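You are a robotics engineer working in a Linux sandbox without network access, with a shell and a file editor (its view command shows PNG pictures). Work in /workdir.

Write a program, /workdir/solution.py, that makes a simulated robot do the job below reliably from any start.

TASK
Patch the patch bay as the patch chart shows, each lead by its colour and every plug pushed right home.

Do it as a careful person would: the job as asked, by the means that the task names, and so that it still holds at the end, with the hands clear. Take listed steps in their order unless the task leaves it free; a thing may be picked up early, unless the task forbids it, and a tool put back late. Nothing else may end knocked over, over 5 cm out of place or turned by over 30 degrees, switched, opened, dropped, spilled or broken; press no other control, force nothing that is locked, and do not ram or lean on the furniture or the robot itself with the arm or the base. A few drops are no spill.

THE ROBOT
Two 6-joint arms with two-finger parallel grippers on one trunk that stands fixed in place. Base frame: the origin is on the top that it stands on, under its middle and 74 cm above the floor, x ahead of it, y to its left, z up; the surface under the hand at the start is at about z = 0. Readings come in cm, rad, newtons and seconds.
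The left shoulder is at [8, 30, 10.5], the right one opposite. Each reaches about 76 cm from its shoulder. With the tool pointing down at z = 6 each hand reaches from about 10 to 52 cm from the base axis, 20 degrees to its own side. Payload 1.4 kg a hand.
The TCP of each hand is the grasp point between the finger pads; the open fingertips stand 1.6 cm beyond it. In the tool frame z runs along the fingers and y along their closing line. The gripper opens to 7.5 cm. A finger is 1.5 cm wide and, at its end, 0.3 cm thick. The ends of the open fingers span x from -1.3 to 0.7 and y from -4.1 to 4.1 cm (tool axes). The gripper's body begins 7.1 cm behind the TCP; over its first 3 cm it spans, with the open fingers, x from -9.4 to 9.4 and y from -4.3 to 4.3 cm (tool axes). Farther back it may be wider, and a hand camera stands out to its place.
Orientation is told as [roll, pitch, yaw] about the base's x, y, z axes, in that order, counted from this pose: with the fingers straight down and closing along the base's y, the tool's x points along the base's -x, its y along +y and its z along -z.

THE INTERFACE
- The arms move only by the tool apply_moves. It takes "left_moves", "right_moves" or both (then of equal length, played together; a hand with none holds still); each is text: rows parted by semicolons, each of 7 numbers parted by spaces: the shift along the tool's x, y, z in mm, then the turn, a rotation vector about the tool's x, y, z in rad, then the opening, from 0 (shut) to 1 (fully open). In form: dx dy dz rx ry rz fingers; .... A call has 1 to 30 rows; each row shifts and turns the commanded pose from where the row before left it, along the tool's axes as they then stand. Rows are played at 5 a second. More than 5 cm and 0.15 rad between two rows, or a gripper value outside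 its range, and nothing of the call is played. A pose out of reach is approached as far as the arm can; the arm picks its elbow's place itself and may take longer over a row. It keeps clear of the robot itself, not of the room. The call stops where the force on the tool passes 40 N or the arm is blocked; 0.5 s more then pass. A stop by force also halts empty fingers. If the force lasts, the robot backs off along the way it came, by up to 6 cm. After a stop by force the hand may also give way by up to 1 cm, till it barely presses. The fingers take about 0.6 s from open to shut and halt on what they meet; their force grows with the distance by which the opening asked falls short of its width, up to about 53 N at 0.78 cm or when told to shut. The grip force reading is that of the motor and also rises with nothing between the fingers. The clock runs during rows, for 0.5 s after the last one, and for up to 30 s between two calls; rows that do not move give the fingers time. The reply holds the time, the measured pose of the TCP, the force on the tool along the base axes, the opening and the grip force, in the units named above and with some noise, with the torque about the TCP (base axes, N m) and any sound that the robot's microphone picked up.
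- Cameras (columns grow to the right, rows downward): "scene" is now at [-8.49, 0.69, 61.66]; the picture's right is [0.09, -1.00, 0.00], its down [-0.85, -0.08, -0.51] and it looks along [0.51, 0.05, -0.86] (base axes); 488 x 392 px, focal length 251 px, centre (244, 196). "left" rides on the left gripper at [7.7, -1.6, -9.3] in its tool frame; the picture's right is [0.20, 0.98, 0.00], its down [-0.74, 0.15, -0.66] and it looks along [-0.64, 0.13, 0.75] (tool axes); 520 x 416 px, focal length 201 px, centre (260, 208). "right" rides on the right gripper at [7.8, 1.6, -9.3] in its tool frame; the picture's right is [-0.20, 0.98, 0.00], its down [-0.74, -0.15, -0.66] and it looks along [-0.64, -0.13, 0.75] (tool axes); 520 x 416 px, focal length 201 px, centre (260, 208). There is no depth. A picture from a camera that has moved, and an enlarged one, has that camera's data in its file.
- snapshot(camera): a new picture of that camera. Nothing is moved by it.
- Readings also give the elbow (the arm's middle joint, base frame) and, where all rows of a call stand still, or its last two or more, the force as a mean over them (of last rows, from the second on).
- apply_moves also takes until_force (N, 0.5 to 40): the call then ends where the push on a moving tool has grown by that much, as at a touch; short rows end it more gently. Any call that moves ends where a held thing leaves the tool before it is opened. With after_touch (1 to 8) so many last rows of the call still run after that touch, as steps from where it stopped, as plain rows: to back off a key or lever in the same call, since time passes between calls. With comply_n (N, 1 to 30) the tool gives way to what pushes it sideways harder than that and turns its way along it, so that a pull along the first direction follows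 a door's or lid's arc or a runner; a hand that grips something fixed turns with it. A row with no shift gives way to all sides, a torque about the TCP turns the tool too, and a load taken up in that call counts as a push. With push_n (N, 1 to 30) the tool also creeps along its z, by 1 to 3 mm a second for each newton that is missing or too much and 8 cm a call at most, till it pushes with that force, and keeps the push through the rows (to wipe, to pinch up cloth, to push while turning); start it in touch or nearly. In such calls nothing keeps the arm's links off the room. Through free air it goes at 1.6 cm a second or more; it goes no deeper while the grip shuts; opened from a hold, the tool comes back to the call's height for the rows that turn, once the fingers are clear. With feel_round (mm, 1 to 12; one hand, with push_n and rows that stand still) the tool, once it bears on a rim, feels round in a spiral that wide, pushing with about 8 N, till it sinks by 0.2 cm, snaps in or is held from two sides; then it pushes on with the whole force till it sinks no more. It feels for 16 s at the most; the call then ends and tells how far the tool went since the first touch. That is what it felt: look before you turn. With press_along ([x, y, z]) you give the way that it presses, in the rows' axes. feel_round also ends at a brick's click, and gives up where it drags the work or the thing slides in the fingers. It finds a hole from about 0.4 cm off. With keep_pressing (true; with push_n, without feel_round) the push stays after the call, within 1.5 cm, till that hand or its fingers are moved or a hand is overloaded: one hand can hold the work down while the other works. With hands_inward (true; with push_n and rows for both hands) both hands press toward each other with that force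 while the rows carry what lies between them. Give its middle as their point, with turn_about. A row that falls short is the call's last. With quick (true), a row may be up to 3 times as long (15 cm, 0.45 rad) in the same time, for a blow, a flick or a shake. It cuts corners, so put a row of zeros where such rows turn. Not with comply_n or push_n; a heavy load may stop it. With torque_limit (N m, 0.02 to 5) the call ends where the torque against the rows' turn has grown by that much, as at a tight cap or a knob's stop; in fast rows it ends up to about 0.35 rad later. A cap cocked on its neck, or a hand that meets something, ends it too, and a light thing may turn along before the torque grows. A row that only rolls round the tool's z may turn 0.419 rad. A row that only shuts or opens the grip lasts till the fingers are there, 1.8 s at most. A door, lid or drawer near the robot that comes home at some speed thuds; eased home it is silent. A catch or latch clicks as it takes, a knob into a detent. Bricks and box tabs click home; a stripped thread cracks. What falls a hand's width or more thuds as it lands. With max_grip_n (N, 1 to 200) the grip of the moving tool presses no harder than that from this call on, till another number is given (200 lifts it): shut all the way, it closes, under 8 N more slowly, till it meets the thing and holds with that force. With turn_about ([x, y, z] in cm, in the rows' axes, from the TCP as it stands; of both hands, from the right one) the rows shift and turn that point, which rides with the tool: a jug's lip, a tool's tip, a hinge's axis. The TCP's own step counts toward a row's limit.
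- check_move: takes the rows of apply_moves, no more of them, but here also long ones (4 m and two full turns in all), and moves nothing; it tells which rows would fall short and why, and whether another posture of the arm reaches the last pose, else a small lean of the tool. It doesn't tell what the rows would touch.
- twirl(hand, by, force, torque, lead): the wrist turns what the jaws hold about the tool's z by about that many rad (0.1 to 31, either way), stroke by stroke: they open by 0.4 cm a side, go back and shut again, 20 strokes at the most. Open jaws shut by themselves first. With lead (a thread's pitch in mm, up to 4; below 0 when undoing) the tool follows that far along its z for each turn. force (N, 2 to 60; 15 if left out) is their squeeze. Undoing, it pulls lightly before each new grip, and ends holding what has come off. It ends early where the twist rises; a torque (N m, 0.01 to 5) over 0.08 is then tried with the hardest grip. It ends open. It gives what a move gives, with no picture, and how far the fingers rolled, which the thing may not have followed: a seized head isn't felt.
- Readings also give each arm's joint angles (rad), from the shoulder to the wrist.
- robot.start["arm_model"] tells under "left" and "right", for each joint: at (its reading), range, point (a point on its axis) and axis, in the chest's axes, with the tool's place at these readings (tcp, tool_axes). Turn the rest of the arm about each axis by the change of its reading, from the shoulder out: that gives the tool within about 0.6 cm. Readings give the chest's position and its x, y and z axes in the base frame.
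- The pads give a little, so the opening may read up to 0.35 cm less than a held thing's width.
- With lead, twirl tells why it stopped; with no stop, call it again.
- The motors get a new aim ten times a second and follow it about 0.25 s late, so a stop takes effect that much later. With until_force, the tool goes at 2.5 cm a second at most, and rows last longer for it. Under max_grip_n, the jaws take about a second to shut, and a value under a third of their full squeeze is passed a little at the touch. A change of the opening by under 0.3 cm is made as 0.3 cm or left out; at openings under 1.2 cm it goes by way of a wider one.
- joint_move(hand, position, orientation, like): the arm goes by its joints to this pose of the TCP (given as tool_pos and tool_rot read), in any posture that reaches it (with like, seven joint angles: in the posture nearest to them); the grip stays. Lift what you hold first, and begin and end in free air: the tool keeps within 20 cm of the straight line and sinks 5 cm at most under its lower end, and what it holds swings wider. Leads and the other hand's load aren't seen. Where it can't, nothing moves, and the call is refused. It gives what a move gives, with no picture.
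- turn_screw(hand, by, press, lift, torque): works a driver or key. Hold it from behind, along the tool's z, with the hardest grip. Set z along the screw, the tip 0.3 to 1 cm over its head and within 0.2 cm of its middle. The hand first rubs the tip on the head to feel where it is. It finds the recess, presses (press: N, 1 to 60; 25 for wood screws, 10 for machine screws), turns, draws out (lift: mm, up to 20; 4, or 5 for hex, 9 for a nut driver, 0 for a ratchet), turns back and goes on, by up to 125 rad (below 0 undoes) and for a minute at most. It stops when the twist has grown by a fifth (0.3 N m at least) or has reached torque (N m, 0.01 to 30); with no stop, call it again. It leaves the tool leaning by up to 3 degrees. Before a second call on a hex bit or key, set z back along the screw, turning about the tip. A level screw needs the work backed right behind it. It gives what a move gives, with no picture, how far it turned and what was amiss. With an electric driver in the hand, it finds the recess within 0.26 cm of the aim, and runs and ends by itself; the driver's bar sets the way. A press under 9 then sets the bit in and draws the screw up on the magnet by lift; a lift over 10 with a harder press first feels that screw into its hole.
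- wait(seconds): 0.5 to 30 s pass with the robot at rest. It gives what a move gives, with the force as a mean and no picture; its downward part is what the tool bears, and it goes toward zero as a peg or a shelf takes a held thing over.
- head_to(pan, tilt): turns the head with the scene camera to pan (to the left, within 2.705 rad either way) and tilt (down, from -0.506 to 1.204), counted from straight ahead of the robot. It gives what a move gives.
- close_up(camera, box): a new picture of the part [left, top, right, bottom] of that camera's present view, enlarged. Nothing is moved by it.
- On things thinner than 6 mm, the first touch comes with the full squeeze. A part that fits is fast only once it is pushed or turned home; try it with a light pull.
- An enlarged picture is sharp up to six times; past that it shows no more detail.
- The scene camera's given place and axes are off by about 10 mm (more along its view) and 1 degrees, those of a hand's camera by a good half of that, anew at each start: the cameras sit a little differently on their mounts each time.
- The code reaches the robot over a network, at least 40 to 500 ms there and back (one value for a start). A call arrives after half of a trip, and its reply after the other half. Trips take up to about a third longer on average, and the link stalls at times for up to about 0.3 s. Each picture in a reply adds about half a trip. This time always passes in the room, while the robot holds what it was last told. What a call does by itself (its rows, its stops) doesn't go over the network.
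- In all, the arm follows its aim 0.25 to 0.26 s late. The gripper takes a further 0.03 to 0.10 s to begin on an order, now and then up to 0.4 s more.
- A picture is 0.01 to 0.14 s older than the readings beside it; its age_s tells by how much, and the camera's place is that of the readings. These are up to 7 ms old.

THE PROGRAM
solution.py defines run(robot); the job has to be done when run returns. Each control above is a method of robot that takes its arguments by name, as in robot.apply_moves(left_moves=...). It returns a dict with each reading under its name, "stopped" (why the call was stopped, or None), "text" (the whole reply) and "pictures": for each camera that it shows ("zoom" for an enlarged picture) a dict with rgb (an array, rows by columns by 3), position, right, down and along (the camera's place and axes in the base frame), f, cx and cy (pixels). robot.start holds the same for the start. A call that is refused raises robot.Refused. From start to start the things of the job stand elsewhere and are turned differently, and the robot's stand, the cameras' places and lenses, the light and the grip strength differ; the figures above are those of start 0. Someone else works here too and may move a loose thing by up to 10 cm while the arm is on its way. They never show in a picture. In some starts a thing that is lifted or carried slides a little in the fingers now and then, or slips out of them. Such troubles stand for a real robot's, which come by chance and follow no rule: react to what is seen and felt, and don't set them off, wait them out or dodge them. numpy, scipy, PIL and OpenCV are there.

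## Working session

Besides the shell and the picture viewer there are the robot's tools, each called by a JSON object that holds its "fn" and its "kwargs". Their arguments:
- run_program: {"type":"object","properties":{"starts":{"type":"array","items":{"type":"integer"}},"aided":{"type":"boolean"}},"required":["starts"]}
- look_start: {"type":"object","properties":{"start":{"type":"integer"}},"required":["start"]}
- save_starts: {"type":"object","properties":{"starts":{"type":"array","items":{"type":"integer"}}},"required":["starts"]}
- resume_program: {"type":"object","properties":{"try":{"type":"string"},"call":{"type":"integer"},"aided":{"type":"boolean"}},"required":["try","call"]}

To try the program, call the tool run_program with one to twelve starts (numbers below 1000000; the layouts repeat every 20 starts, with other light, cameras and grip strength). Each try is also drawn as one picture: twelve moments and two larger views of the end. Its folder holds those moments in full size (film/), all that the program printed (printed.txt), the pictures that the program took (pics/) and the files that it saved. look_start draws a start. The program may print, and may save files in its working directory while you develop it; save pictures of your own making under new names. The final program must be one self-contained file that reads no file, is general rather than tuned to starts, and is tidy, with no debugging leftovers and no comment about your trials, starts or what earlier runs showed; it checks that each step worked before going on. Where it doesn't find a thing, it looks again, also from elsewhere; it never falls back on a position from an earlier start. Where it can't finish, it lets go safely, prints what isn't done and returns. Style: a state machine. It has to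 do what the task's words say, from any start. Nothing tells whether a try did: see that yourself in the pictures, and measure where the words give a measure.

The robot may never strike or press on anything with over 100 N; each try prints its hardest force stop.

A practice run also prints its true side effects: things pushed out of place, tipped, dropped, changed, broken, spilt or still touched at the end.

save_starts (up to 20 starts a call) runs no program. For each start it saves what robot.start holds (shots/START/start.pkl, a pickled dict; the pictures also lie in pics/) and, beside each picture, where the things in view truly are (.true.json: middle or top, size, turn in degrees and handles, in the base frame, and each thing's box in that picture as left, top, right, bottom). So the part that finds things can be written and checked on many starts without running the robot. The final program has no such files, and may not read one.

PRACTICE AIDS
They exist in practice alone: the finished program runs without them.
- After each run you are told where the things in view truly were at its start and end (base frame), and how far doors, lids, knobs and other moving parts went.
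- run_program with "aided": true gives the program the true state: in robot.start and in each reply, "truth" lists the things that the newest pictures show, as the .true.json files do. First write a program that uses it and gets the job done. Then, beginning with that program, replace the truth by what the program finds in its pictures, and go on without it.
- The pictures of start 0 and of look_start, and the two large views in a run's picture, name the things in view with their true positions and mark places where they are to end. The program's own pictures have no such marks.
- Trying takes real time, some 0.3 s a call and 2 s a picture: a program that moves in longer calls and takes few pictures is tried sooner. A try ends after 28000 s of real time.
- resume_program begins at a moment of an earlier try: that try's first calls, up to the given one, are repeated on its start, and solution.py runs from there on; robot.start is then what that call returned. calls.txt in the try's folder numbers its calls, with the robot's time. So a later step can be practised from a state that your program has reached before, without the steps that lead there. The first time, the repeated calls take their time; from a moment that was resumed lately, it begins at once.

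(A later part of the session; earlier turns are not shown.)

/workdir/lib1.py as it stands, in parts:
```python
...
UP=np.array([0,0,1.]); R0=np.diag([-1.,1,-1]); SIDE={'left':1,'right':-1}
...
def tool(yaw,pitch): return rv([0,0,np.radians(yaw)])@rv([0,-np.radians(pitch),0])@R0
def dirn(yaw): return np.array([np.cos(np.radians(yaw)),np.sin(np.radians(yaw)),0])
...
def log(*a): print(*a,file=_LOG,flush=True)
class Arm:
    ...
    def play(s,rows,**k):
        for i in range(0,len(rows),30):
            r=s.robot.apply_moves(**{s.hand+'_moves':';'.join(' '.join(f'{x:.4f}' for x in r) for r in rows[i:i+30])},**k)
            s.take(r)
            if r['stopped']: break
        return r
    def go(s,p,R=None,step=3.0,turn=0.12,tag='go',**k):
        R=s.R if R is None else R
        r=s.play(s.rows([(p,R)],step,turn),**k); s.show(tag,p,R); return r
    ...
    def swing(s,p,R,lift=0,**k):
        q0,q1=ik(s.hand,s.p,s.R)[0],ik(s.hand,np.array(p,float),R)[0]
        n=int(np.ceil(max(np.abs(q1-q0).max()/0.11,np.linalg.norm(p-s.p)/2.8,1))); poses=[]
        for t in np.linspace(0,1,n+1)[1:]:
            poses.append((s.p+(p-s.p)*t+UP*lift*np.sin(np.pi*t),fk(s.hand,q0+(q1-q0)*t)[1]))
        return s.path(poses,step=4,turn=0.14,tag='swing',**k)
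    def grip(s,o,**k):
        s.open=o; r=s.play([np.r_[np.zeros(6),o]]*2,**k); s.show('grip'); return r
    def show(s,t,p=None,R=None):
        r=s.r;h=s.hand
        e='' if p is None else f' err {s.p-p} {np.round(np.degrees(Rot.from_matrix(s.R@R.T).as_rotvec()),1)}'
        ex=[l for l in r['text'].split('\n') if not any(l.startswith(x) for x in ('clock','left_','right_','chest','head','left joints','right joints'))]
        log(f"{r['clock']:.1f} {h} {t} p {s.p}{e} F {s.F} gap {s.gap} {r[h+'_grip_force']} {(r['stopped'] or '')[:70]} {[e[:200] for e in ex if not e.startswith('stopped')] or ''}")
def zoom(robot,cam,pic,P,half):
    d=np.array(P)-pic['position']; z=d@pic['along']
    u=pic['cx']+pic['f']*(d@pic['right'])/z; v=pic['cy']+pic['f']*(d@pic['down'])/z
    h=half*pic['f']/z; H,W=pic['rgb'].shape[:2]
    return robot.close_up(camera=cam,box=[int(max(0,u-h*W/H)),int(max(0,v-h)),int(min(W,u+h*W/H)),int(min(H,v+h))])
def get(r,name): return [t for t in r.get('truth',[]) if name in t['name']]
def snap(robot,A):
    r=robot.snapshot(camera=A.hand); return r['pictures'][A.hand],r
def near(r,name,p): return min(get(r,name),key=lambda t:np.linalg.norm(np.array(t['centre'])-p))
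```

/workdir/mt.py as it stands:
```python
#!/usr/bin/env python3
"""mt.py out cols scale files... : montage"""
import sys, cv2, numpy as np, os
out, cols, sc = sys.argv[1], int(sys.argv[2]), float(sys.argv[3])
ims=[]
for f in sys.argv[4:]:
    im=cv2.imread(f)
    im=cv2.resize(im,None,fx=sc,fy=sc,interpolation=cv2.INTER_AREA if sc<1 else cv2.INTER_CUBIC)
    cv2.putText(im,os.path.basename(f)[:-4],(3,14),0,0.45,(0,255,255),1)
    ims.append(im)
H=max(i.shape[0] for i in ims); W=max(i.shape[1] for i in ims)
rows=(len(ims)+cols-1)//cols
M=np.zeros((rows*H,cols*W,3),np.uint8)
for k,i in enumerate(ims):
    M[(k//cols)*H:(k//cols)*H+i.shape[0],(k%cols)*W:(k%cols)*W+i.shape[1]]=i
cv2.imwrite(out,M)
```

{"fn": "run_program", "kwargs": {"starts": [0], "aided": true}}

```text
start 0: the program ran to its end; ended at 30 s after 32 calls; force stops 0; side effects: pb green a is still touched; picture: runs/014_start0/film.png
truly, at the start (base frame, cm): red lead middle [45.4, 23.0, 0.3]; red plug middle [35.0, 24.9, 0.7], turned -80.0 degrees; red plug middle [35.7, 20.6, 0.7], turned -80.0 degrees; blue lead middle [33.9, 16.0, 0.3]; blue plug middle [24.6, 23.0, 0.7], turned -116.0 degrees; blue plug middle [22.7, 19.1, 0.7], turned -116.0 degrees; yellow lead middle [27.5, -20.2, 0.3]; yellow plug middle [16.5, -16.4, 0.7], turned -98.0 degrees; yellow plug middle [15.9, -20.7, 0.7], turned -98.0 degrees; green lead middle [40.2, -30.8, 0.3]; green plug middle [29.1, -27.3, 0.7], turned -97.0 degrees; green plug middle [28.6, -31.6, 0.7], turned -97.0 degrees; white lead middle [43.0, 34.5, 0.3]; white plug middle [33.2, 40.7, 0.7], turned -111.0 degrees; white plug middle [31.6, 36.6, 0.7], turned -111.0 degrees; tailpiece middle [43.1, -39.0, 0.7], turned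 -90.0 degrees
truly, at the end (base frame, cm): red lead middle [45.4, 23.0, 0.3]; blue lead middle [33.9, 16.0, 0.3]; blue plug middle [24.6, 23.0, 0.7], turned -116.0 degrees; blue plug middle [22.7, 19.1, 0.7], turned -116.0 degrees; yellow lead middle [27.5, -20.2, 0.3]; yellow plug middle [16.5, -16.4, 0.7], turned -98.0 degrees; yellow plug middle [15.9, -20.7, 0.7], turned -98.0 degrees; green lead middle [34.4, -12.3, 8.4]; green plug middle [24.6, -5.8, 11.0], turned -94.0 degrees; green plug middle [28.5, -25.1, 0.8], turned -25.0 degrees; white lead middle [43.0, 34.5, 0.3]; white plug middle [33.2, 40.7, 0.7], turned -111.0 degrees; white plug middle [31.6, 36.6, 0.7], turned -111.0 degrees; patch bay middle [34.7, 0.1, 3.0], turned -91.0 degrees; guitar bridge middle [30.5, -39.0, 0.7], turned -90.0 degrees; patch chart middle [60.4, 4.1, 13.3], turned -88.0 degrees
```

```bash
cd /workdir; tail -n +10 runs/014_start0/log.txt | cut -c1-330 ; python mt.py v/b.png 4 0.8 $(ls runs/014_start0/pics/*zoom.png) $(ls runs/014_start0/pics/0[1-9]*right.png)
```

```text
17.8 right go p [23.03 -5.96  5.22] err [0.03 0.04 0.02] [-0.1 -0.1 -0.1] F [ 0.9 -1.   1.6] gap 1.26 52.9  
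18.9 right grip p [23.08 -5.87  5.25] F [ 0.7 -0.2  0.9] gap 1.33 8.8  
{'name': 'green plug', 'centre': [23.0, -5.4, 4.6], 'size': [1.4, 1.4, 7.2], 'yaw': -94.0, 'tilt': 46, 'foot_top_z': [1.6, 7.6]} in hand [0.52 0.47 0.4 ] [[34.7, 0.1, 3.0]]
21.3 right go p [24.95 -6.05  5.43] err [-0.05 -0.05  0.23] [-0.  -0.8 -0. ] F [-1.9 -1.   0.8] gap 1.33 9.5  
{'name': 'green plug', 'centre': [24.8, -5.5, 4.8], 'size': [1.4, 1.4, 7.2], 'yaw': -94.0, 'tilt': 46, 'foot_top_z': [1.8, 7.9]} in hand [0.56 0.55 0.33] [[34.7, 0.1, 3.0]]
23.2 right go p [25.88 -6.22  4.97] err [-0.12 -0.22 -0.23] [-0.4 -0.  -0.1] F [-3.  -2.   0.6] gap 1.33 9.3  
{'name': 'green plug', 'centre': [25.8, -5.7, 4.4], 'size': [1.4, 1.4, 7.2], 'yaw': -94.0, 'tilt': 46, 'foot_top_z': [1.4, 7.4]} in hand [0.46 0.52 0.34] [[34.7, 0.1, 3.0]]
25.1 right go p [25.84 -6.13  4.8 ] err [-0.66 -0.13 -0.4 ] [-0.2  1.3  0.5] F [ 1.   2.7 -0.4] gap 1.33 9.0 stopped in row 3 (right hand): the force on the tool changed by as muc 
{'name': 'green plug', 'centre': [25.8, -5.7, 4.2], 'size': [1.4, 1.4, 7.2], 'yaw': -94.0, 'tilt': 47, 'foot_top_z': [1.2, 7.2]} in hand [0.44 0.43 0.41] [[34.7, 0.1, 3.0]]
26.6 right grip p [25.84 -6.11  4.79] F [0.2 2.  1.3] gap 1.26 53.5  
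27.4 right go p [25.05 -5.87  4.7 ] err [ 0.21  0.24 -0.09] [ 0.3 -0.4  0.1] F [3.3 3.3 0.6] gap 1.26 53.2  
{'name': 'green plug', 'centre': [25.1, -5.4, 4.1], 'size': [1.4, 1.4, 7.2], 'yaw': -94.0, 'tilt': 46, 'foot_top_z': [1.0, 7.1]} in hand [0.39 0.47 0.46] [[34.7, 0.1, 3.0]]
29.1 right go p [24.71 -6.35 11.58] err [-0.34 -0.48 -0.62] [-1.1  0.3  0.3] F [ 1.2 -1.3 -4.5] gap 1.26 52.9  
{'name': 'green plug', 'centre': [24.6, -5.8, 10.9], 'size': [1.4, 1.4, 7.2], 'yaw': -94.0, 'tilt': 46, 'foot_top_z': [7.9, 13.9]} in hand [0.55 0.56 0.4 ] [[34.7, 0.1, 3.0]]
```

View /workdir/v/b.png

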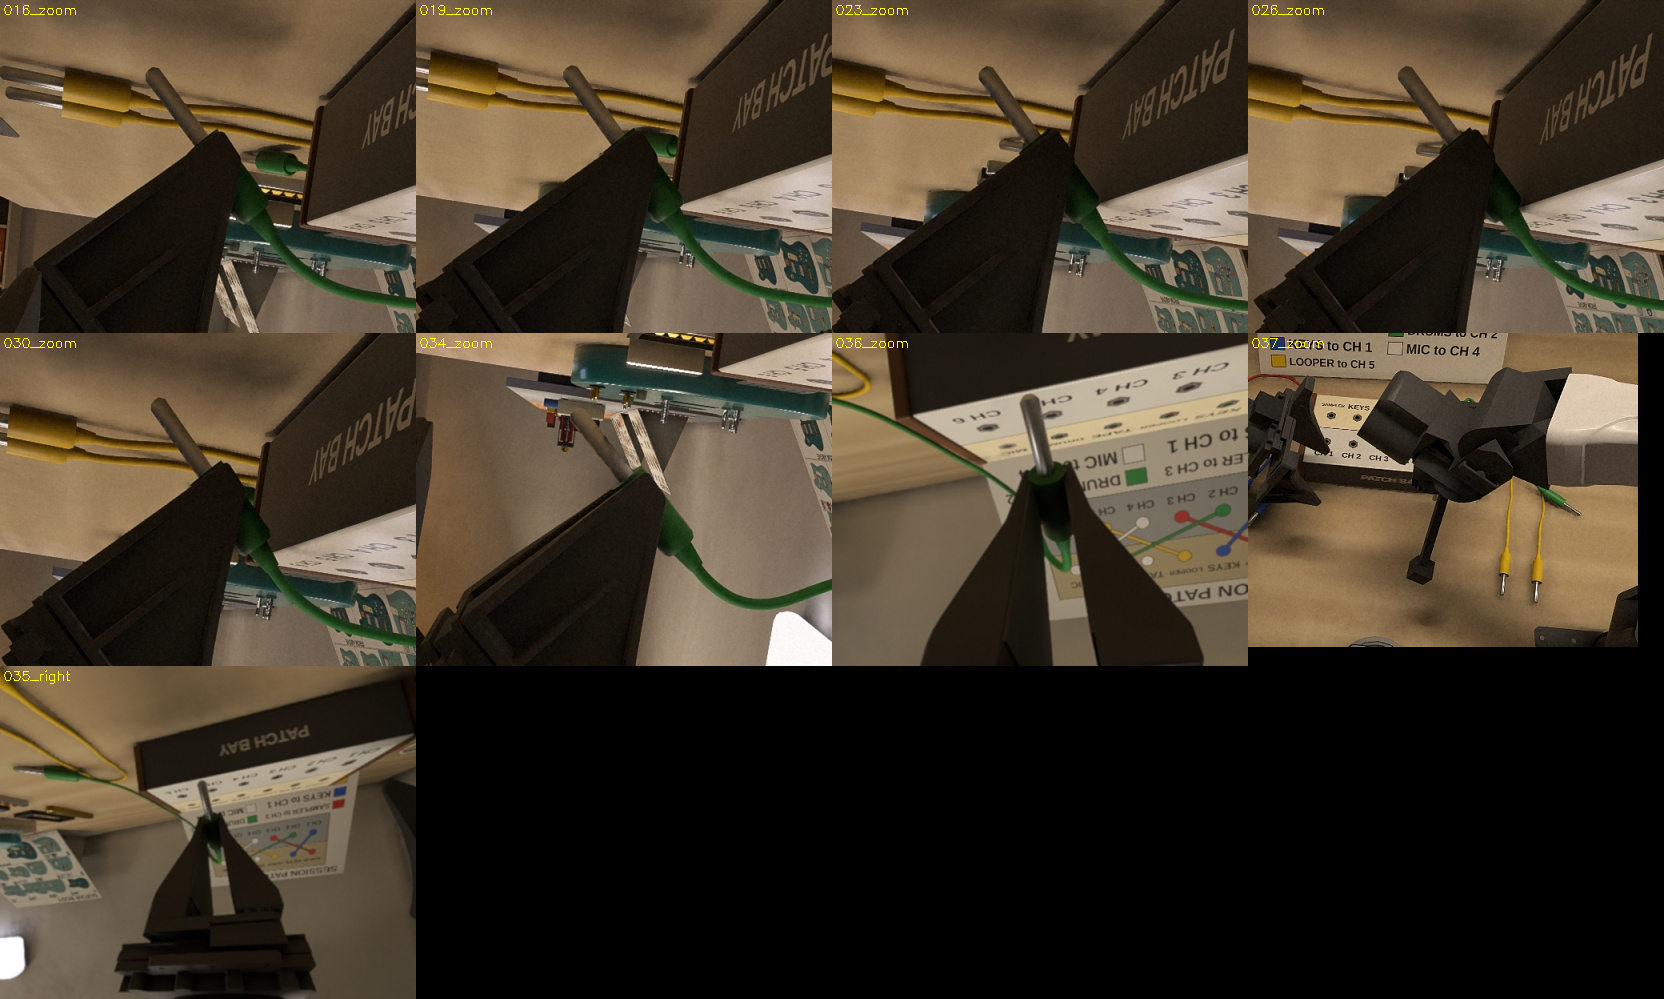

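```bash
cd /workdir; cat runs/014_start0/calls.txt | cut -c1-120 | head -24; cat > t.py <<'EOF'
def run(robot):
    A=Arm(robot,'right'); B=Arm(robot,'left'); name='green plug'; R=tool(0,45)
    def look():
        pic,r=snap(robot,B); zoom(robot,'left',pic,A.p,6); t=near(r,name,A.p); log(t['centre'],t['tilt'], 'in hand',A.R.T@(np.array(t['centre'])-A.p),[b['centre'] for b in get(r,'patch bay')])
    A.grip(0,max_grip_n=1.5); look()
    for x in (25.6,26.1,26.5,26.9,27.3,27.7):
        r=A.go([x,-6,5.0],R,step=0.2); look()
    A.grip(0,max_grip_n=200)
    A.go(A.p-[1,0,0],R); look()
EOF
cat lib1.py t.py > solution.py
```

```text
1 1.4 s apply_moves
2 2.4 s apply_moves
3 3.6 s apply_moves
4 5.6 s apply_moves
5 6.8 s apply_moves
6 8.1 s apply_moves
7 10.3 s apply_moves
8 12.0 s apply_moves
9 17.0 s apply_moves
10 17.8 s apply_moves
11 18.9 s apply_moves
12 19.0 s snapshot
13 19.2 s close_up
14 21.3 s apply_moves
15 21.5 s snapshot
16 21.7 s close_up
17 23.2 s apply_moves
18 23.3 s snapshot
19 23.5 s close_up
20 25.1 s apply_moves
21 25.3 s snapshot
22 25.5 s close_up
23 26.6 s apply_moves
24 27.4 s apply_moves
```

{"fn": "resume_program", "kwargs": {"try": "014_start0", "call": 14, "aided": true}}

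```text
start 0: the program ran to its end; ended at 38 s after 25 calls; force stops 0; side effects: pb case is still touched; pb green a is still touched; picture: runs/015_start0/film.png
truly, at the start (base frame, cm): red lead middle [45.4, 23.0, 0.3]; red plug middle [35.0, 24.9, 0.7], turned -80.0 degrees; red plug middle [35.7, 20.6, 0.7], turned -80.0 degrees; blue lead middle [33.9, 16.0, 0.3]; blue plug middle [24.6, 23.0, 0.7], turned -116.0 degrees; blue plug middle [22.7, 19.1, 0.7], turned -116.0 degrees; yellow lead middle [27.5, -20.2, 0.3]; yellow plug middle [16.5, -16.4, 0.7], turned -98.0 degrees; yellow plug middle [15.9, -20.7, 0.7], turned -98.0 degrees; green lead middle [40.2, -30.8, 0.3]; green plug middle [29.1, -27.3, 0.7], turned -97.0 degrees; green plug middle [28.6, -31.6, 0.7], turned -97.0 degrees; white lead middle [43.0, 34.5, 0.3]; white plug middle [33.2, 40.7, 0.7], turned -111.0 degrees; white plug middle [31.6, 36.6, 0.7], turned -111.0 degrees; tailpiece middle [43.1, -39.0, 0.7], turned -90.0 degrees
truly, at the end (base frame, cm): red lead middle [45.4, 23.0, 0.3]; blue plug middle [24.6, 23.0, 0.7], turned -116.0 degrees; blue plug middle [22.7, 19.1, 0.7], turned -116.0 degrees; yellow lead middle [27.5, -20.2, 0.3]; yellow plug middle [16.5, -16.4, 0.7], turned -98.0 degrees; yellow plug middle [15.9, -20.7, 0.7], turned -98.0 degrees; green lead middle [34.5, -13.2, 6.4]; green plug middle [26.7, -5.7, 3.8], turned -102.0 degrees; green plug middle [28.2, -26.2, 0.8], turned -30.0 degrees; white plug middle [33.2, 40.7, 0.7], turned -111.0 degrees; white plug middle [31.6, 36.6, 0.7], turned -111.0 degrees; patch bay middle [34.7, 0.1, 3.0], turned -91.0 degrees; guitar bridge middle [30.5, -39.0, 0.7], turned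 -90.0 degrees; patch chart middle [60.4, 4.1, 13.3], turned -88.0 degrees; tailpiece middle [43.1, -39.0, 0.7], turned -90.0 degrees; pickup ring middle [30.5, -45.3, 0.5], turned -90.0 degrees
```

```bash
cd /workdir; d=$(ls -d runs/015*); cat $d/log.txt | cut -c1-330 ; python mt.py v/b.png 4 0.8 $(ls $d/pics/*zoom.png | tail -8)
```

```text
22.4 right grip p [24.95 -6.03  5.36] F [-0.6  0.7  1. ] gap 1.35 5.4  
[24.8, -5.5, 4.8] 46 in hand [0.51 0.53 0.28] [[34.7, 0.1, 3.0]]
24.2 right go p [25.57 -6.07  5.03] err [-0.03 -0.07  0.03] [-0.4 -0.2  0.2] F [-2.  -0.1  0.7] gap 1.36 5.5  
[25.5, -5.5, 4.4] 46 in hand [0.49 0.57 0.39] [[34.7, 0.1, 3.0]]
25.9 right go p [25.98 -6.1   4.86] err [-0.12 -0.1  -0.14] [-0.2  0.5  0.2] F [-2.  -1.1 -0.3] gap 1.36 6.1  
[25.9, -5.6, 4.3] 47 in hand [0.45 0.5  0.34] [[34.7, 0.1, 3.0]]
28.0 right go p [26.04 -6.09  4.69] err [-0.46 -0.09 -0.31] [-0.3  0.9  0.4] F [-4.2 -1.7  0.4] gap 1.35 4.9  
[25.9, -5.5, 4.1] 45 in hand [0.51 0.59 0.33] [[34.7, 0.1, 3.0]]
30.0 right go p [26.26 -6.07  4.53] err [-0.64 -0.07 -0.47] [-0.4  1.7  0.7] F [-6.2 -0.1 -0.7] gap 1.36 5.3  
[26.1, -5.5, 3.8] 38 in hand [0.61 0.58 0.42] [[34.7, 0.1, 3.0]]
32.8 right go p [26.57 -6.1   4.43] err [-0.73 -0.1  -0.57] [-0.5  2.1  1.1] F [-6.2 -2.3 -1.2] gap 1.36 4.7  
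[26.3, -5.6, 3.7] 32 in hand [0.68 0.51 0.35] [[34.7, 0.1, 3.0]]
35.2 right go p [27.22 -6.18  4.63] err [-0.48 -0.18 -0.37] [-0.5  1.3  0.6] F [-7.5 -2.2 -1. ] gap 1.36 4.5  
[26.6, -5.7, 3.6] 22 in hand [1.15 0.5  0.32] [[34.7, 0.1, 3.0]]
36.6 right grip p [27.22 -6.22  4.63] F [-8.5 -0.9 -1.3] gap 1.27 53.3  
37.4 right go p [27.18 -6.16  4.75] err [0.96 0.06 0.12] [-0.2 -0.9 -0.8] F [-0.6  2.9  0.4] gap 1.27 52.7  
[26.7, -5.7, 3.8] 20 in hand [1.02 0.46 0.31] [[34.7, 0.1, 3.0]]
```

View /workdir/v/b.png

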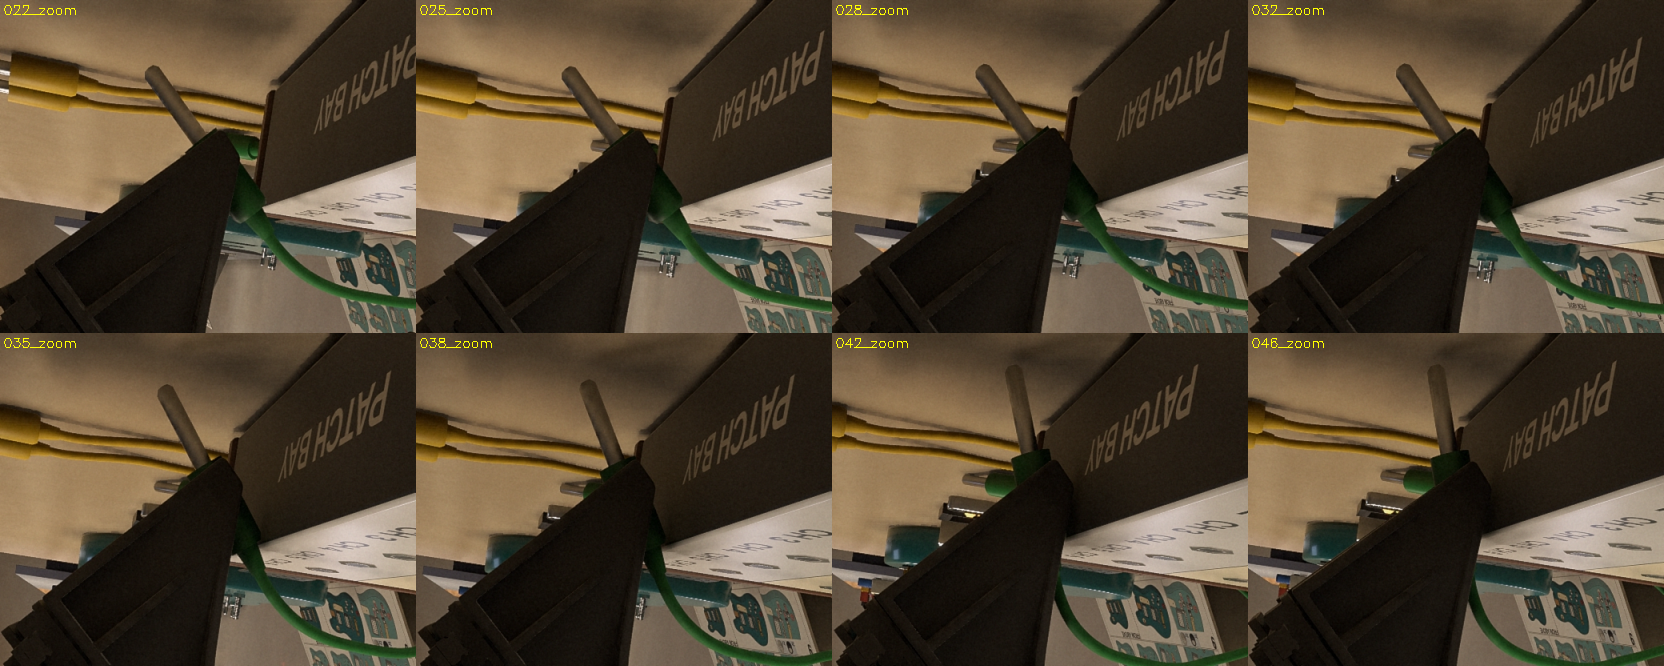

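```bash
cd /workdir; cat > ex.py <<'EOF'
def hole(row,col):
    a=np.radians(-1.2); ex=np.array([np.cos(a),np.sin(a),0]); ey=np.array([-ex[1],ex[0],0])
    return np.array([34.7,0.1,5.8])+ex*(2.5 if row==0 else -2.5)+ey*(10-4*col)
def axis(t):
    """tip direction from truth"""
    return np.sin(np.radians(t['tilt']))*dirn(t['yaw']-90)-np.cos(np.radians(t['tilt']))*UP
def park(A): A.swing(np.array([26,26*A.sg,22.]),tool(-15*A.sg,50))
def pinpick(robot,A,c,d,name):
    yaw=np.degrees(np.arctan2(d[1],d[0])); A.open=0.4
    R=tool(yaw+180,0); g=np.array(c)+2.7*d; g[2]=1.6
    A.swing(g+[0,0,8],R); pic,r=snap(robot,A); zoom(robot,A.hand,pic,c,6)
    A.go(g+[0,0,3],R); A.go(g+[0,0,1],R,step=1)
    pic,r=snap(robot,A); zoom(robot,A.hand,pic,c,5)
    A.go(g+[0,0,-1],R,step=0.3,until_force=6); A.grip(0)
    A.go(A.p+[0,0,7],R,step=2)
def handover(robot,A,B,M,name,bA=75,hB=60,phi=30):
    sc=robot.start['pictures']['scene']; sg=B.sg
    RA=tool(90*sg,bA); A.swing(np.array(M,float),RA); A.go(M,RA)
    r=zoom(robot,'scene',sc,A.p,12); t=near(r,name,A.p); c=np.array(t['centre']); log(t,'plug in A',A.R.T@(c-A.p),axis(t),A.R[:,0])
    pic,r=snap(robot,A); zoom(robot,A.hand,pic,c,5)
    p=A.R[:,0]; h=dirn(-hB*sg); h=h-p*(h@p); h/=np.linalg.norm(h); th=np.radians(phi)
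    z=np.cos(th)*p+np.sin(th)*h; x=np.sin(th)*p-np.cos(th)*h; RB=np.c_[x,np.cross(z,x),z]
    gB=c-1.7*p; B.open=0.45
    B.swing(gB-5*h-1*p,RB); B.go(gB-5*h-1*p,RB)
    pic,r=snap(robot,B); zoom(robot,B.hand,pic,c,5)
    B.go(gB-2*h,RB,step=1); B.go(gB,RB,step=0.7); B.go(gB,RB,step=0.7)
    pic,r=snap(robot,B); zoom(robot,B.hand,pic,c,5)
    pic,r=snap(robot,A); zoom(robot,A.hand,pic,c,5)
    zoom(robot,'scene',sc,A.p+[3,0,0],12)
    B.grip(0); A.grip(0.35)
    A.go(A.p-7*A.R[:,2]+1*A.R[:,0]); park(A)
    pic,r=snap(robot,B); zoom(robot,B.hand,pic,c,5)
    t=near(r,name,B.p); log(t,'plug in B',B.R.T@(np.array(t['centre'])-B.p),B.R.T@axis(t))
def tip(robot,B,name):
    pic,r=snap(robot,B); t=near(r,name,B.p); return np.array(t['centre'])+3.6*axis(t),t,pic
EOF
cat > t.py <<'EOF'
def run(robot):
    A=Arm(robot,'right'); B=Arm(robot,'left'); sc=robot.start['pictures']['scene']; name='green plug'
    park(B)
    pinpick(robot,A,[29.1,-27.3,0.7],dirn(173),name)
    handover(robot,A,B,[22,-8,12],name)
    H=hole(0,4); R=tool(-45,30)
    B.swing(H+[-2,2,9],R); B.go(H+[0,0,6.5],R)
    for off in ([0,0],[.15,0],[-.15,0],[0,.15],[0,-.15],[.25,0],[-.25,0],[0,.25],[0,-.25]):
        for i in range(3):
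            T,t,pic=tip(robot,B,name); e=H+[*off,0.6]-T
            if np.abs(e[:2]).max()<0.06 and abs(e[2])<0.3: break
            B.go(B.p+e,R)
        T,t,pic=tip(robot,B,name); zoom(robot,B.hand,pic,H+[0,0,1.5],3.5); log('BEFORE',off,T-H,t['tilt'],t['yaw'])
        p0=B.p
        B.go(B.p-2.2*UP,R,step=0.25,until_force=8)
        T,t,pic=tip(robot,B,name); zoom(robot,B.hand,pic,H+[0,0,1.5],3.5); log('AFTER',off,T-H,t['tilt'],t['yaw'])
        B.go(p0+0.4*UP,R,step=0.7)
EOF
cat lib1.py ex.py t.py > solution.py
```

```text
(no output)
```

{"fn": "run_program", "kwargs": {"starts": [0], "aided": true}}

```text
start 0: the program ran to its end; ended at 102 s after 144 calls; force stops 0; side effects: pb green a is still touched; pb green lead is still touched; picture: runs/016_start0/film.png
truly, at the start (base frame, cm): red lead middle [45.4, 23.0, 0.3]; red plug middle [35.0, 24.9, 0.7], turned -80.0 degrees; red plug middle [35.7, 20.6, 0.7], turned -80.0 degrees; blue lead middle [33.9, 16.0, 0.3]; blue plug middle [24.6, 23.0, 0.7], turned -116.0 degrees; blue plug middle [22.7, 19.1, 0.7], turned -116.0 degrees; yellow lead middle [27.5, -20.2, 0.3]; yellow plug middle [16.5, -16.4, 0.7], turned -98.0 degrees; yellow plug middle [15.9, -20.7, 0.7], turned -98.0 degrees; green lead middle [40.2, -30.8, 0.3]; green plug middle [29.1, -27.3, 0.7], turned -97.0 degrees; green plug middle [28.6, -31.6, 0.7], turned -97.0 degrees; white lead middle [43.0, 34.5, 0.3]; white plug middle [33.2, 40.7, 0.7], turned -111.0 degrees; white plug middle [31.6, 36.6, 0.7], turned -111.0 degrees; tailpiece middle [43.1, -39.0, 0.7], turned -90.0 degrees
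truly, at the end (base frame, cm): red lead middle [45.4, 23.0, 0.3]; red plug middle [35.0, 24.9, 0.7], turned -80.0 degrees; red plug middle [35.7, 20.6, 0.7], turned -80.0 degrees; blue lead middle [33.9, 16.0, 0.3]; blue plug middle [24.6, 23.0, 0.7], turned -116.0 degrees; blue plug middle [22.7, 19.1, 0.7], turned -116.0 degrees; yellow lead middle [27.5, -20.2, 0.3]; yellow plug middle [16.5, -16.4, 0.7], turned -98.0 degrees; yellow plug middle [15.9, -20.7, 0.7], turned -98.0 degrees; green lead middle [40.8, -12.4, 9.6]; green plug middle [36.9, -6.1, 10.6], turned 11.0 degrees; green plug middle [32.3, -21.6, 1.3], turned -18.0 degrees; white lead middle [43.0, 34.5, 0.3]; patch bay middle [34.7, 0.1, 3.0], turned -91.0 degrees; patch chart middle [60.4, 4.1, 13.3], turned -88.0 degrees; guitar bridge middle [30.5, -39.0, 0.7], turned -90.0 degrees
```

```bash
cd /workdir; d=$(ls -d runs/016*); sed -n '1,/plug in B/p' $d/log.txt | cut -c1-260; grep -B1 -E "AFTER" $d/log.txt | grep -v '^--' | cut -c1-170;  grep BEFORE $d/log.txt; python mt.py v/b.png 4 0.8 $(ls $d/pics/*zoom.png | head -12)
```

```text
3.0 left swing p [25.87 26.01 22.14] err [-0.13  0.01  0.14] [-0.   0.3  0.3] F [1.  3.7 3.8] gap 7.5 0.1  
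5.1 right swing p [ 26.46 -27.09   9.59] err [ 0.04 -0.12 -0.01] [0.1 0.3 0.1] F [5.3 0.8 2.4] gap 3.01 0.0  
6.5 right go p [ 26.55 -27.01   4.97] err [ 0.13 -0.04  0.37] [ 0.2 -0.7  0.1] F [ 1.2 -1.5  2.2] gap 3.01 0.0  
7.7 right go p [ 26.37 -26.86   2.61] err [-0.05  0.11  0.01] [-0.1  0.1 -0.1] F [ 0.  -0.2  1.4] gap 3.01 0.1  
9.9 right go p [ 26.41 -26.85   1.65] err [-0.01  0.12  1.05] [-0.1  0.1 -0.2] F [1.7 1.2 0.3] gap 3.01 0.0 stopped in row 6 (right hand): the force on the tool changed by as muc 
11.3 right grip p [ 26.4  -26.86   1.65] F [3.1 0.2 0.3] gap 0.49 53.1  
12.8 right go p [ 26.05 -26.89   8.18] err [-0.35 -0.03 -0.47] [-0.2  1.   0. ] F [-3.2 -1.6 -3.4] gap 0.49 52.6  
17.8 right swing p [22.47 -8.06 12.46] err [ 0.47 -0.06  0.46] [-0.3 -0.3 -1. ] F [ 2.5 -2.5  2.8] gap 0.49 53.0  
18.7 right go p [22.07 -8.07 12.04] err [ 0.07 -0.07  0.04] [-0.2 -0.  -0. ] F [ 3.6 -2.9  4. ] gap 0.49 53.1  
{'name': 'green plug', 'centre': [21.5, -6.5, 14.7], 'size': [1.4, 1.4, 7.2], 'yaw': -3.0, 'tilt': 17, 'foot_top_z': [11.0, 18.4]} plug in A [-2.98  0.57  0.82] [-0.02 -0.29 -0.96] [ 0.   -0.26 -0.96]
22.1 left swing p [18.91 -1.14 15.79] err [-0.02  0.51 -0.39] [0.6 0.1 1.1] F [-0.8  5.8 -4.4] gap 3.36 0.0  
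23.0 left go p [18.97 -1.81 16.23] err [ 0.04 -0.16  0.05] [ 0.   0.3 -0.2] F [-3.2  5.  -4.6] gap 3.36 0.0  
24.8 left go p [20.04 -4.19 15.84] err [-0.43  0.21 -0.05] [ 0.3  0.3 -0.6] F [-2.1  3.5 -1.7] gap 3.36 0.1  
26.2 left go p [21.33 -6.14 16.49] err [-0.17 -0.09  0.15] [ 0.   0.2 -0.3] F [-4.1  4.5 -2.9] gap 3.36 0.3  
27.1 left go p [21.35 -6.13 16.49] err [-0.15 -0.08  0.15] [ 0.1  0.1 -0.2] F [-1.2  2.4  0.9] gap 3.36 0.2  
29.3 left grip p [21.46 -6.11 16.51] F [-1.7  1.8  0.3] gap 1.27 53.2  
30.6 right grip p [21.99 -7.97 12.03] F [ 3.3 -0.6  1. ] gap 2.61 0.0  
31.9 right go p [ 21.57 -14.98  12.31] err [-0.49  0.01 -0.56] [-0.5  0.7  0.6] F [-1.9  1.6 -3.4] gap 2.61 0.0  
35.3 right swing p [ 26.11 -26.08  22.4 ] err [ 0.11 -0.08  0.4 ] [ 0.7 -0.4  0.1] F [0.5 0.7 1.7] gap 2.61 0.0  
{'name': 'green plug', 'centre': [21.5, -6.5, 14.6], 'size': [1.4, 1.4, 7.2], 'yaw': -3.0, 'tilt': 17, 'foot_top_z': [11.0, 18.3]} plug in B [1.05 0.11 1.64] [ 0.48 -0.02  0.88]
43.5 left go p [37.02 -5.72 11.14] err [ 0.04 -0.04  2.18] [0.4 0.1 0. ] F [ 3.7 -5.   3.7] gap 1.26 52.6 stopped in row 4 (left hand): the force on the tool changed by a
AFTER [0, 0] [0.06 0.07 0.  ] 3 11.0
50.0 left go p [37.01 -5.61 11.21] err [-0.14  0.14  1.48] [ 0.2  0.2 -0.1] F [ 4.  -4.6  0.8] gap 1.26 53.3 stopped in row 5 (left hand): the force on the tool changed b
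AFTER [0.15, 0] [0.06 0.17 0.  ] 3 11.0
57.0 left go p [36.63 -6.12 10.35] err [-0.02 -0.11  0.71] [-0.2 -0.   0.2] F [-0.3  0.1  0.4] gap 1.26 53.2 stopped in row 7 (left hand): the force on the tool changed b
AFTER [-0.15, 0] [-0.14 -0.13 -0.8 ] 3 11.0
63.8 left go p [37.05 -5.69 11.5 ] err [0.01 0.11 1.71] [-0.1 -0.1  0.1] F [-4.1  4.5 -1. ] gap 1.26 52.9 stopped in row 3 (left hand): the force on the tool changed by a
AFTER [0, 0.15] [0.06 0.17 0.4 ] 3 11.0
71.5 left go p [36.64 -6.1  10.23] err [-0.08 -0.09  0.61] [-0.1  0.1  0. ] F [-1.   3.9  0. ] gap 1.26 53.2 stopped in row 9 (left hand): the force on the tool changed b
AFTER [0, -0.15] [-0.14 -0.13 -0.9 ] 3 11.0
78.5 left go p [37.38 -5.93 11.14] err [-0.02 -0.05  1.49] [-0.3 -0.3  0.2] F [-3.1  3.2 -0.5] gap 1.26 52.9 stopped in row 6 (left hand): the force on the tool changed b
AFTER [0.25, 0] [ 0.47 -0.2   0.01] 4 11.0
86.0 left go p [36.32 -6.23 11.13] err [ 0.07 -0.05  1.81] [-1.2 -0.7 -0.1] F [-2.4  2.6  0. ] gap 1.26 52.4 stopped in row 9 (left hand): the force on the tool changed b
AFTER [-0.25, 0] [-0.43 -0.4   0.01] 4 11.0
92.6 left go p [37.08 -5.46 11.15] err [ 0.08 -0.07  1.74] [ 0.3  0.1 -0.1] F [-0.7  0.  -0.2] gap 1.26 52.9 stopped in row 5 (left hand): the force on the tool changed b
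AFTER [0, 0.25] [0.16 0.37 0.  ] 3 10.0
100.4 left go p [36.65 -6.16 10.24] err [-0.03  0.12  0.55] [ 0.2  0.1 -0. ] F [ 0.1  0.5 -0.3] gap 1.26 53.0 stopped in row 9 (left hand): the force on the tool changed 
AFTER [0, -0.25] [-0.14 -0.23 -0.9 ] 3 11.0
BEFORE [0, 0] [0.06 0.17 0.  ] 3 11.0
BEFORE [0.15, 0] [0.16 0.07 0.7 ] 3 11.0
BEFORE [-0.15, 0] [-0.14 -0.03  0.6 ] 3 11.0
BEFORE [0, 0.15] [ 0.07 -0.1   0.81] 4 11.0
BEFORE [0, -0.15] [-0.04 -0.03  0.7 ] 3 11.0
BEFORE [0.25, 0] [ 0.47 -0.1   0.71] 4 11.0
BEFORE [-0.25, 0] [-0.54 -0.23  0.3 ] 3 10.0
BEFORE [0, 0.25] [0.06 0.47 0.5 ] 3 11.0
BEFORE [0, -0.25] [-0.14 -0.33  0.8 ] 3 11.0
```

View /workdir/v/b.png

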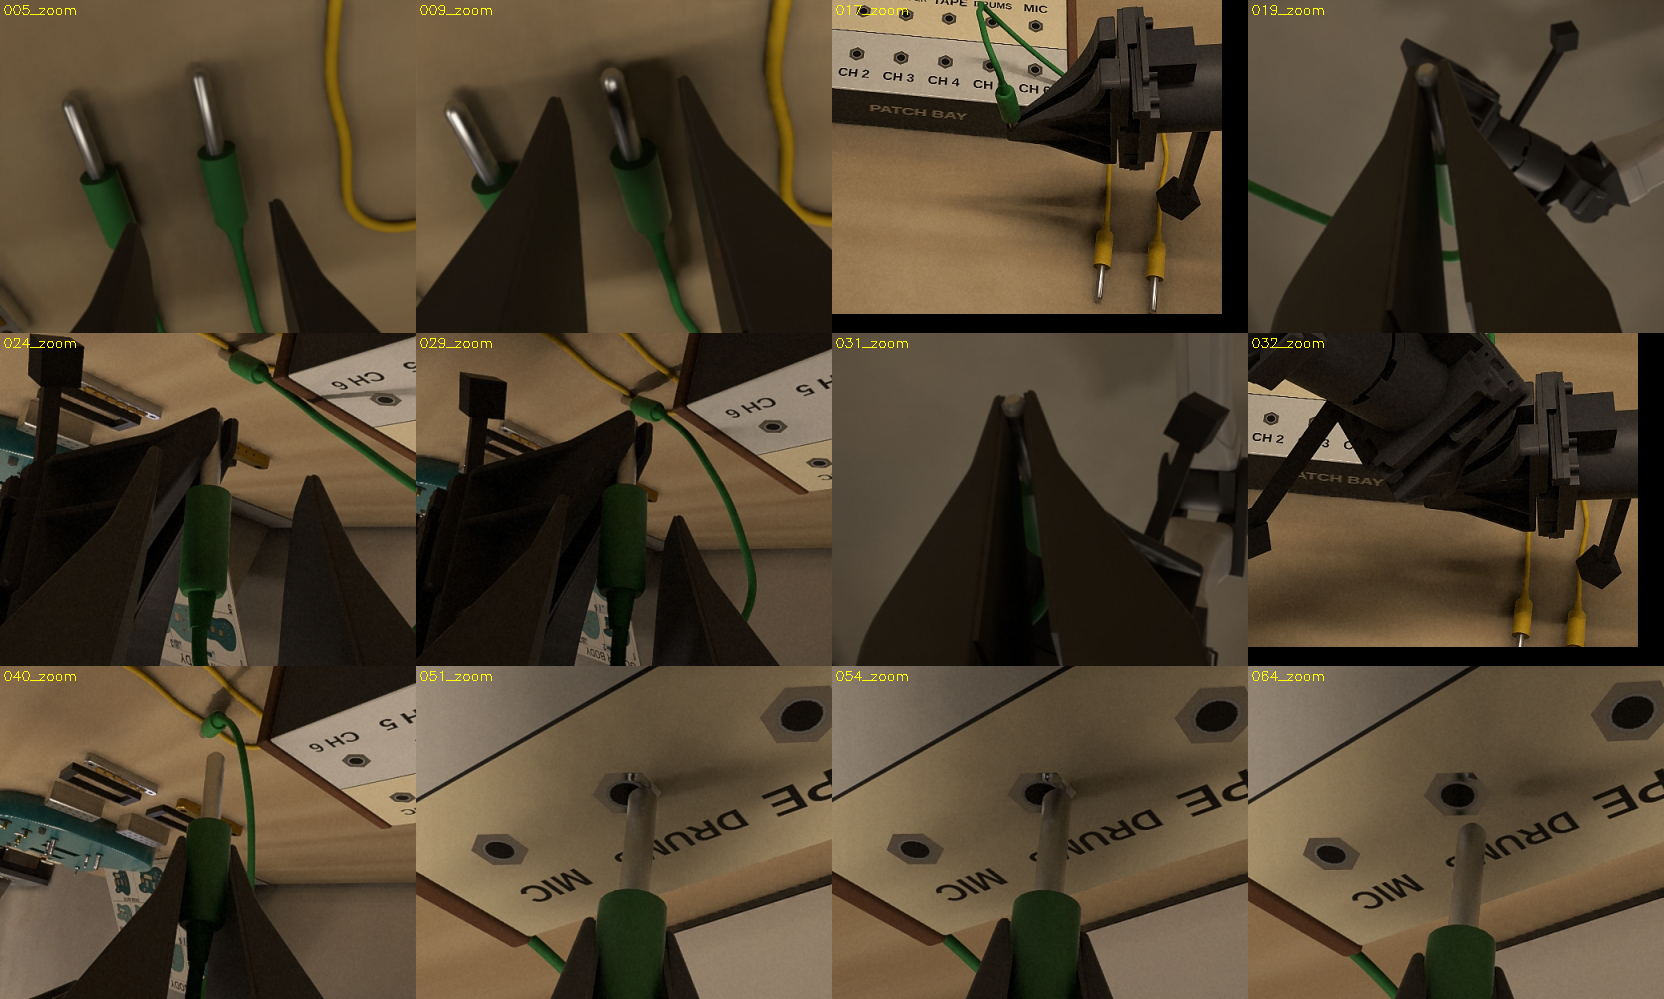

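```bash
cd /workdir; tail -5 runs/016_start0/calls.txt; cat > t.py <<'EOF'
def run(robot):
    A=Arm(robot,'right'); B=Arm(robot,'left'); name='green plug'
    robot.start['pictures']['scene']=sc=robot.snapshot(camera='scene')['pictures']['scene']
    H=hole(0,4); R=tool(-45,30)
    def push(H,forces):
        for n in forces:
            B.play([np.r_[np.zeros(6),0]]*10,push_n=n,press_along=list(B.R.T@[0,0,-1.])); B.show(f'push {n}')
            T,t,pic=tip(robot,B,name); zoom(robot,B.hand,pic,H+[0,0,1.5],3.5); log('AFTER',T-H,t['tilt'],t['yaw'])
    def leave():
        B.grip(0.33); B.go(B.p+[0,0,1.5]-7*dirn(-45),step=1.5); park(B)
        r=zoom(robot,'scene',sc,[36,-8,5],22); log(get(r,'green')); return r
    push(H,(8,12,16,20,25,30))
    r=leave()
    t=near(r,name,np.array([30,-25,0])); c=np.array(t['centre']); d=axis(t); log(t,d)
    d[2]=0; d/=np.linalg.norm(d)
    pinpick(robot,A,c,d,name)
    handover(robot,A,B,[22,0,12],name)
    H=hole(1,1)+[-.14,-.16,0]
    B.swing(H+[-2,2,9],R); B.go(H+[0,0,6.5],R)
    for k in range(3):
        for i in range(3):
            T,t,pic=tip(robot,B,name); e=H+[0,0,0.6]-T
            if np.abs(e[:2]).max()<0.06 and abs(e[2])<0.3: break
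            B.go(B.p+e,R)
        T,t,pic=tip(robot,B,name); zoom(robot,B.hand,pic,H+[0,0,1.5],3.5); log('BEFORE',T-H,t['tilt'],t['yaw'])
        p0=B.p; B.go(B.p-2.2*UP,R,step=0.25,until_force=8)
        T,t,pic=tip(robot,B,name); log('AFTER',T-H,t['tilt'],t['yaw'])
        if T[2]<5.4: break
        B.go(p0+0.4*UP,R,step=0.7)
    push(H,(25,))
    leave()
    pic,r=snap(robot,B); pic,r=snap(robot,A)
EOF
cat lib1.py ex.py t.py > solution.py
```

```text
140 97.6 s close_up
141 100.4 s apply_moves
142 100.5 s snapshot
143 100.7 s close_up
144 102.0 s apply_moves
```

{"fn": "resume_program", "kwargs": {"try": "016_start0", "call": 141, "aided": true}}

```text
start 0: the program ran to its end; ended at 175 s after 77 calls; force stops 2, the hardest at 40 N; side effects: none; picture: runs/017_start0/film.png
truly, at the start (base frame, cm): red lead middle [45.4, 23.0, 0.3]; red plug middle [35.0, 24.9, 0.7], turned -80.0 degrees; red plug middle [35.7, 20.6, 0.7], turned -80.0 degrees; blue lead middle [33.9, 16.0, 0.3]; blue plug middle [24.6, 23.0, 0.7], turned -116.0 degrees; blue plug middle [22.7, 19.1, 0.7], turned -116.0 degrees; yellow lead middle [27.5, -20.2, 0.3]; yellow plug middle [16.5, -16.4, 0.7], turned -98.0 degrees; yellow plug middle [15.9, -20.7, 0.7], turned -98.0 degrees; green lead middle [40.2, -30.8, 0.3]; green plug middle [29.1, -27.3, 0.7], turned -97.0 degrees; green plug middle [28.6, -31.6, 0.7], turned -97.0 degrees; white lead middle [43.0, 34.5, 0.3]; white plug middle [33.2, 40.7, 0.7], turned -111.0 degrees; white plug middle [31.6, 36.6, 0.7], turned -111.0 degrees; tailpiece middle [43.1, -39.0, 0.7], turned -90.0 degrees
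truly, at the end (base frame, cm): red lead middle [45.4, 23.0, 0.3]; red plug middle [35.0, 24.9, 0.7], turned -80.0 degrees; red plug middle [35.7, 20.6, 0.7], turned -80.0 degrees; blue lead middle [33.9, 16.0, 0.3]; blue plug middle [24.6, 23.0, 0.7], turned -116.0 degrees; blue plug middle [22.7, 19.1, 0.7], turned -116.0 degrees; yellow lead middle [27.5, -20.2, 0.3]; yellow plug middle [16.5, -16.4, 0.7], turned -98.0 degrees; yellow plug middle [15.9, -20.8, 0.7], turned -98.0 degrees; green lead middle [34.8, -2.1, 9.7]; green plug middle [37.1, -5.9, 7.7], turned 6.0 degrees; green plug middle [32.2, 6.1, 7.9], turned 73.0 degrees; white lead middle [43.0, 34.5, 0.3]; white plug middle [33.2, 40.7, 0.7], turned -111.0 degrees; white plug middle [31.6, 36.6, 0.7], turned -111.0 degrees; guitar bridge middle [30.5, -39.0, 0.7], turned -90.0 degrees
```

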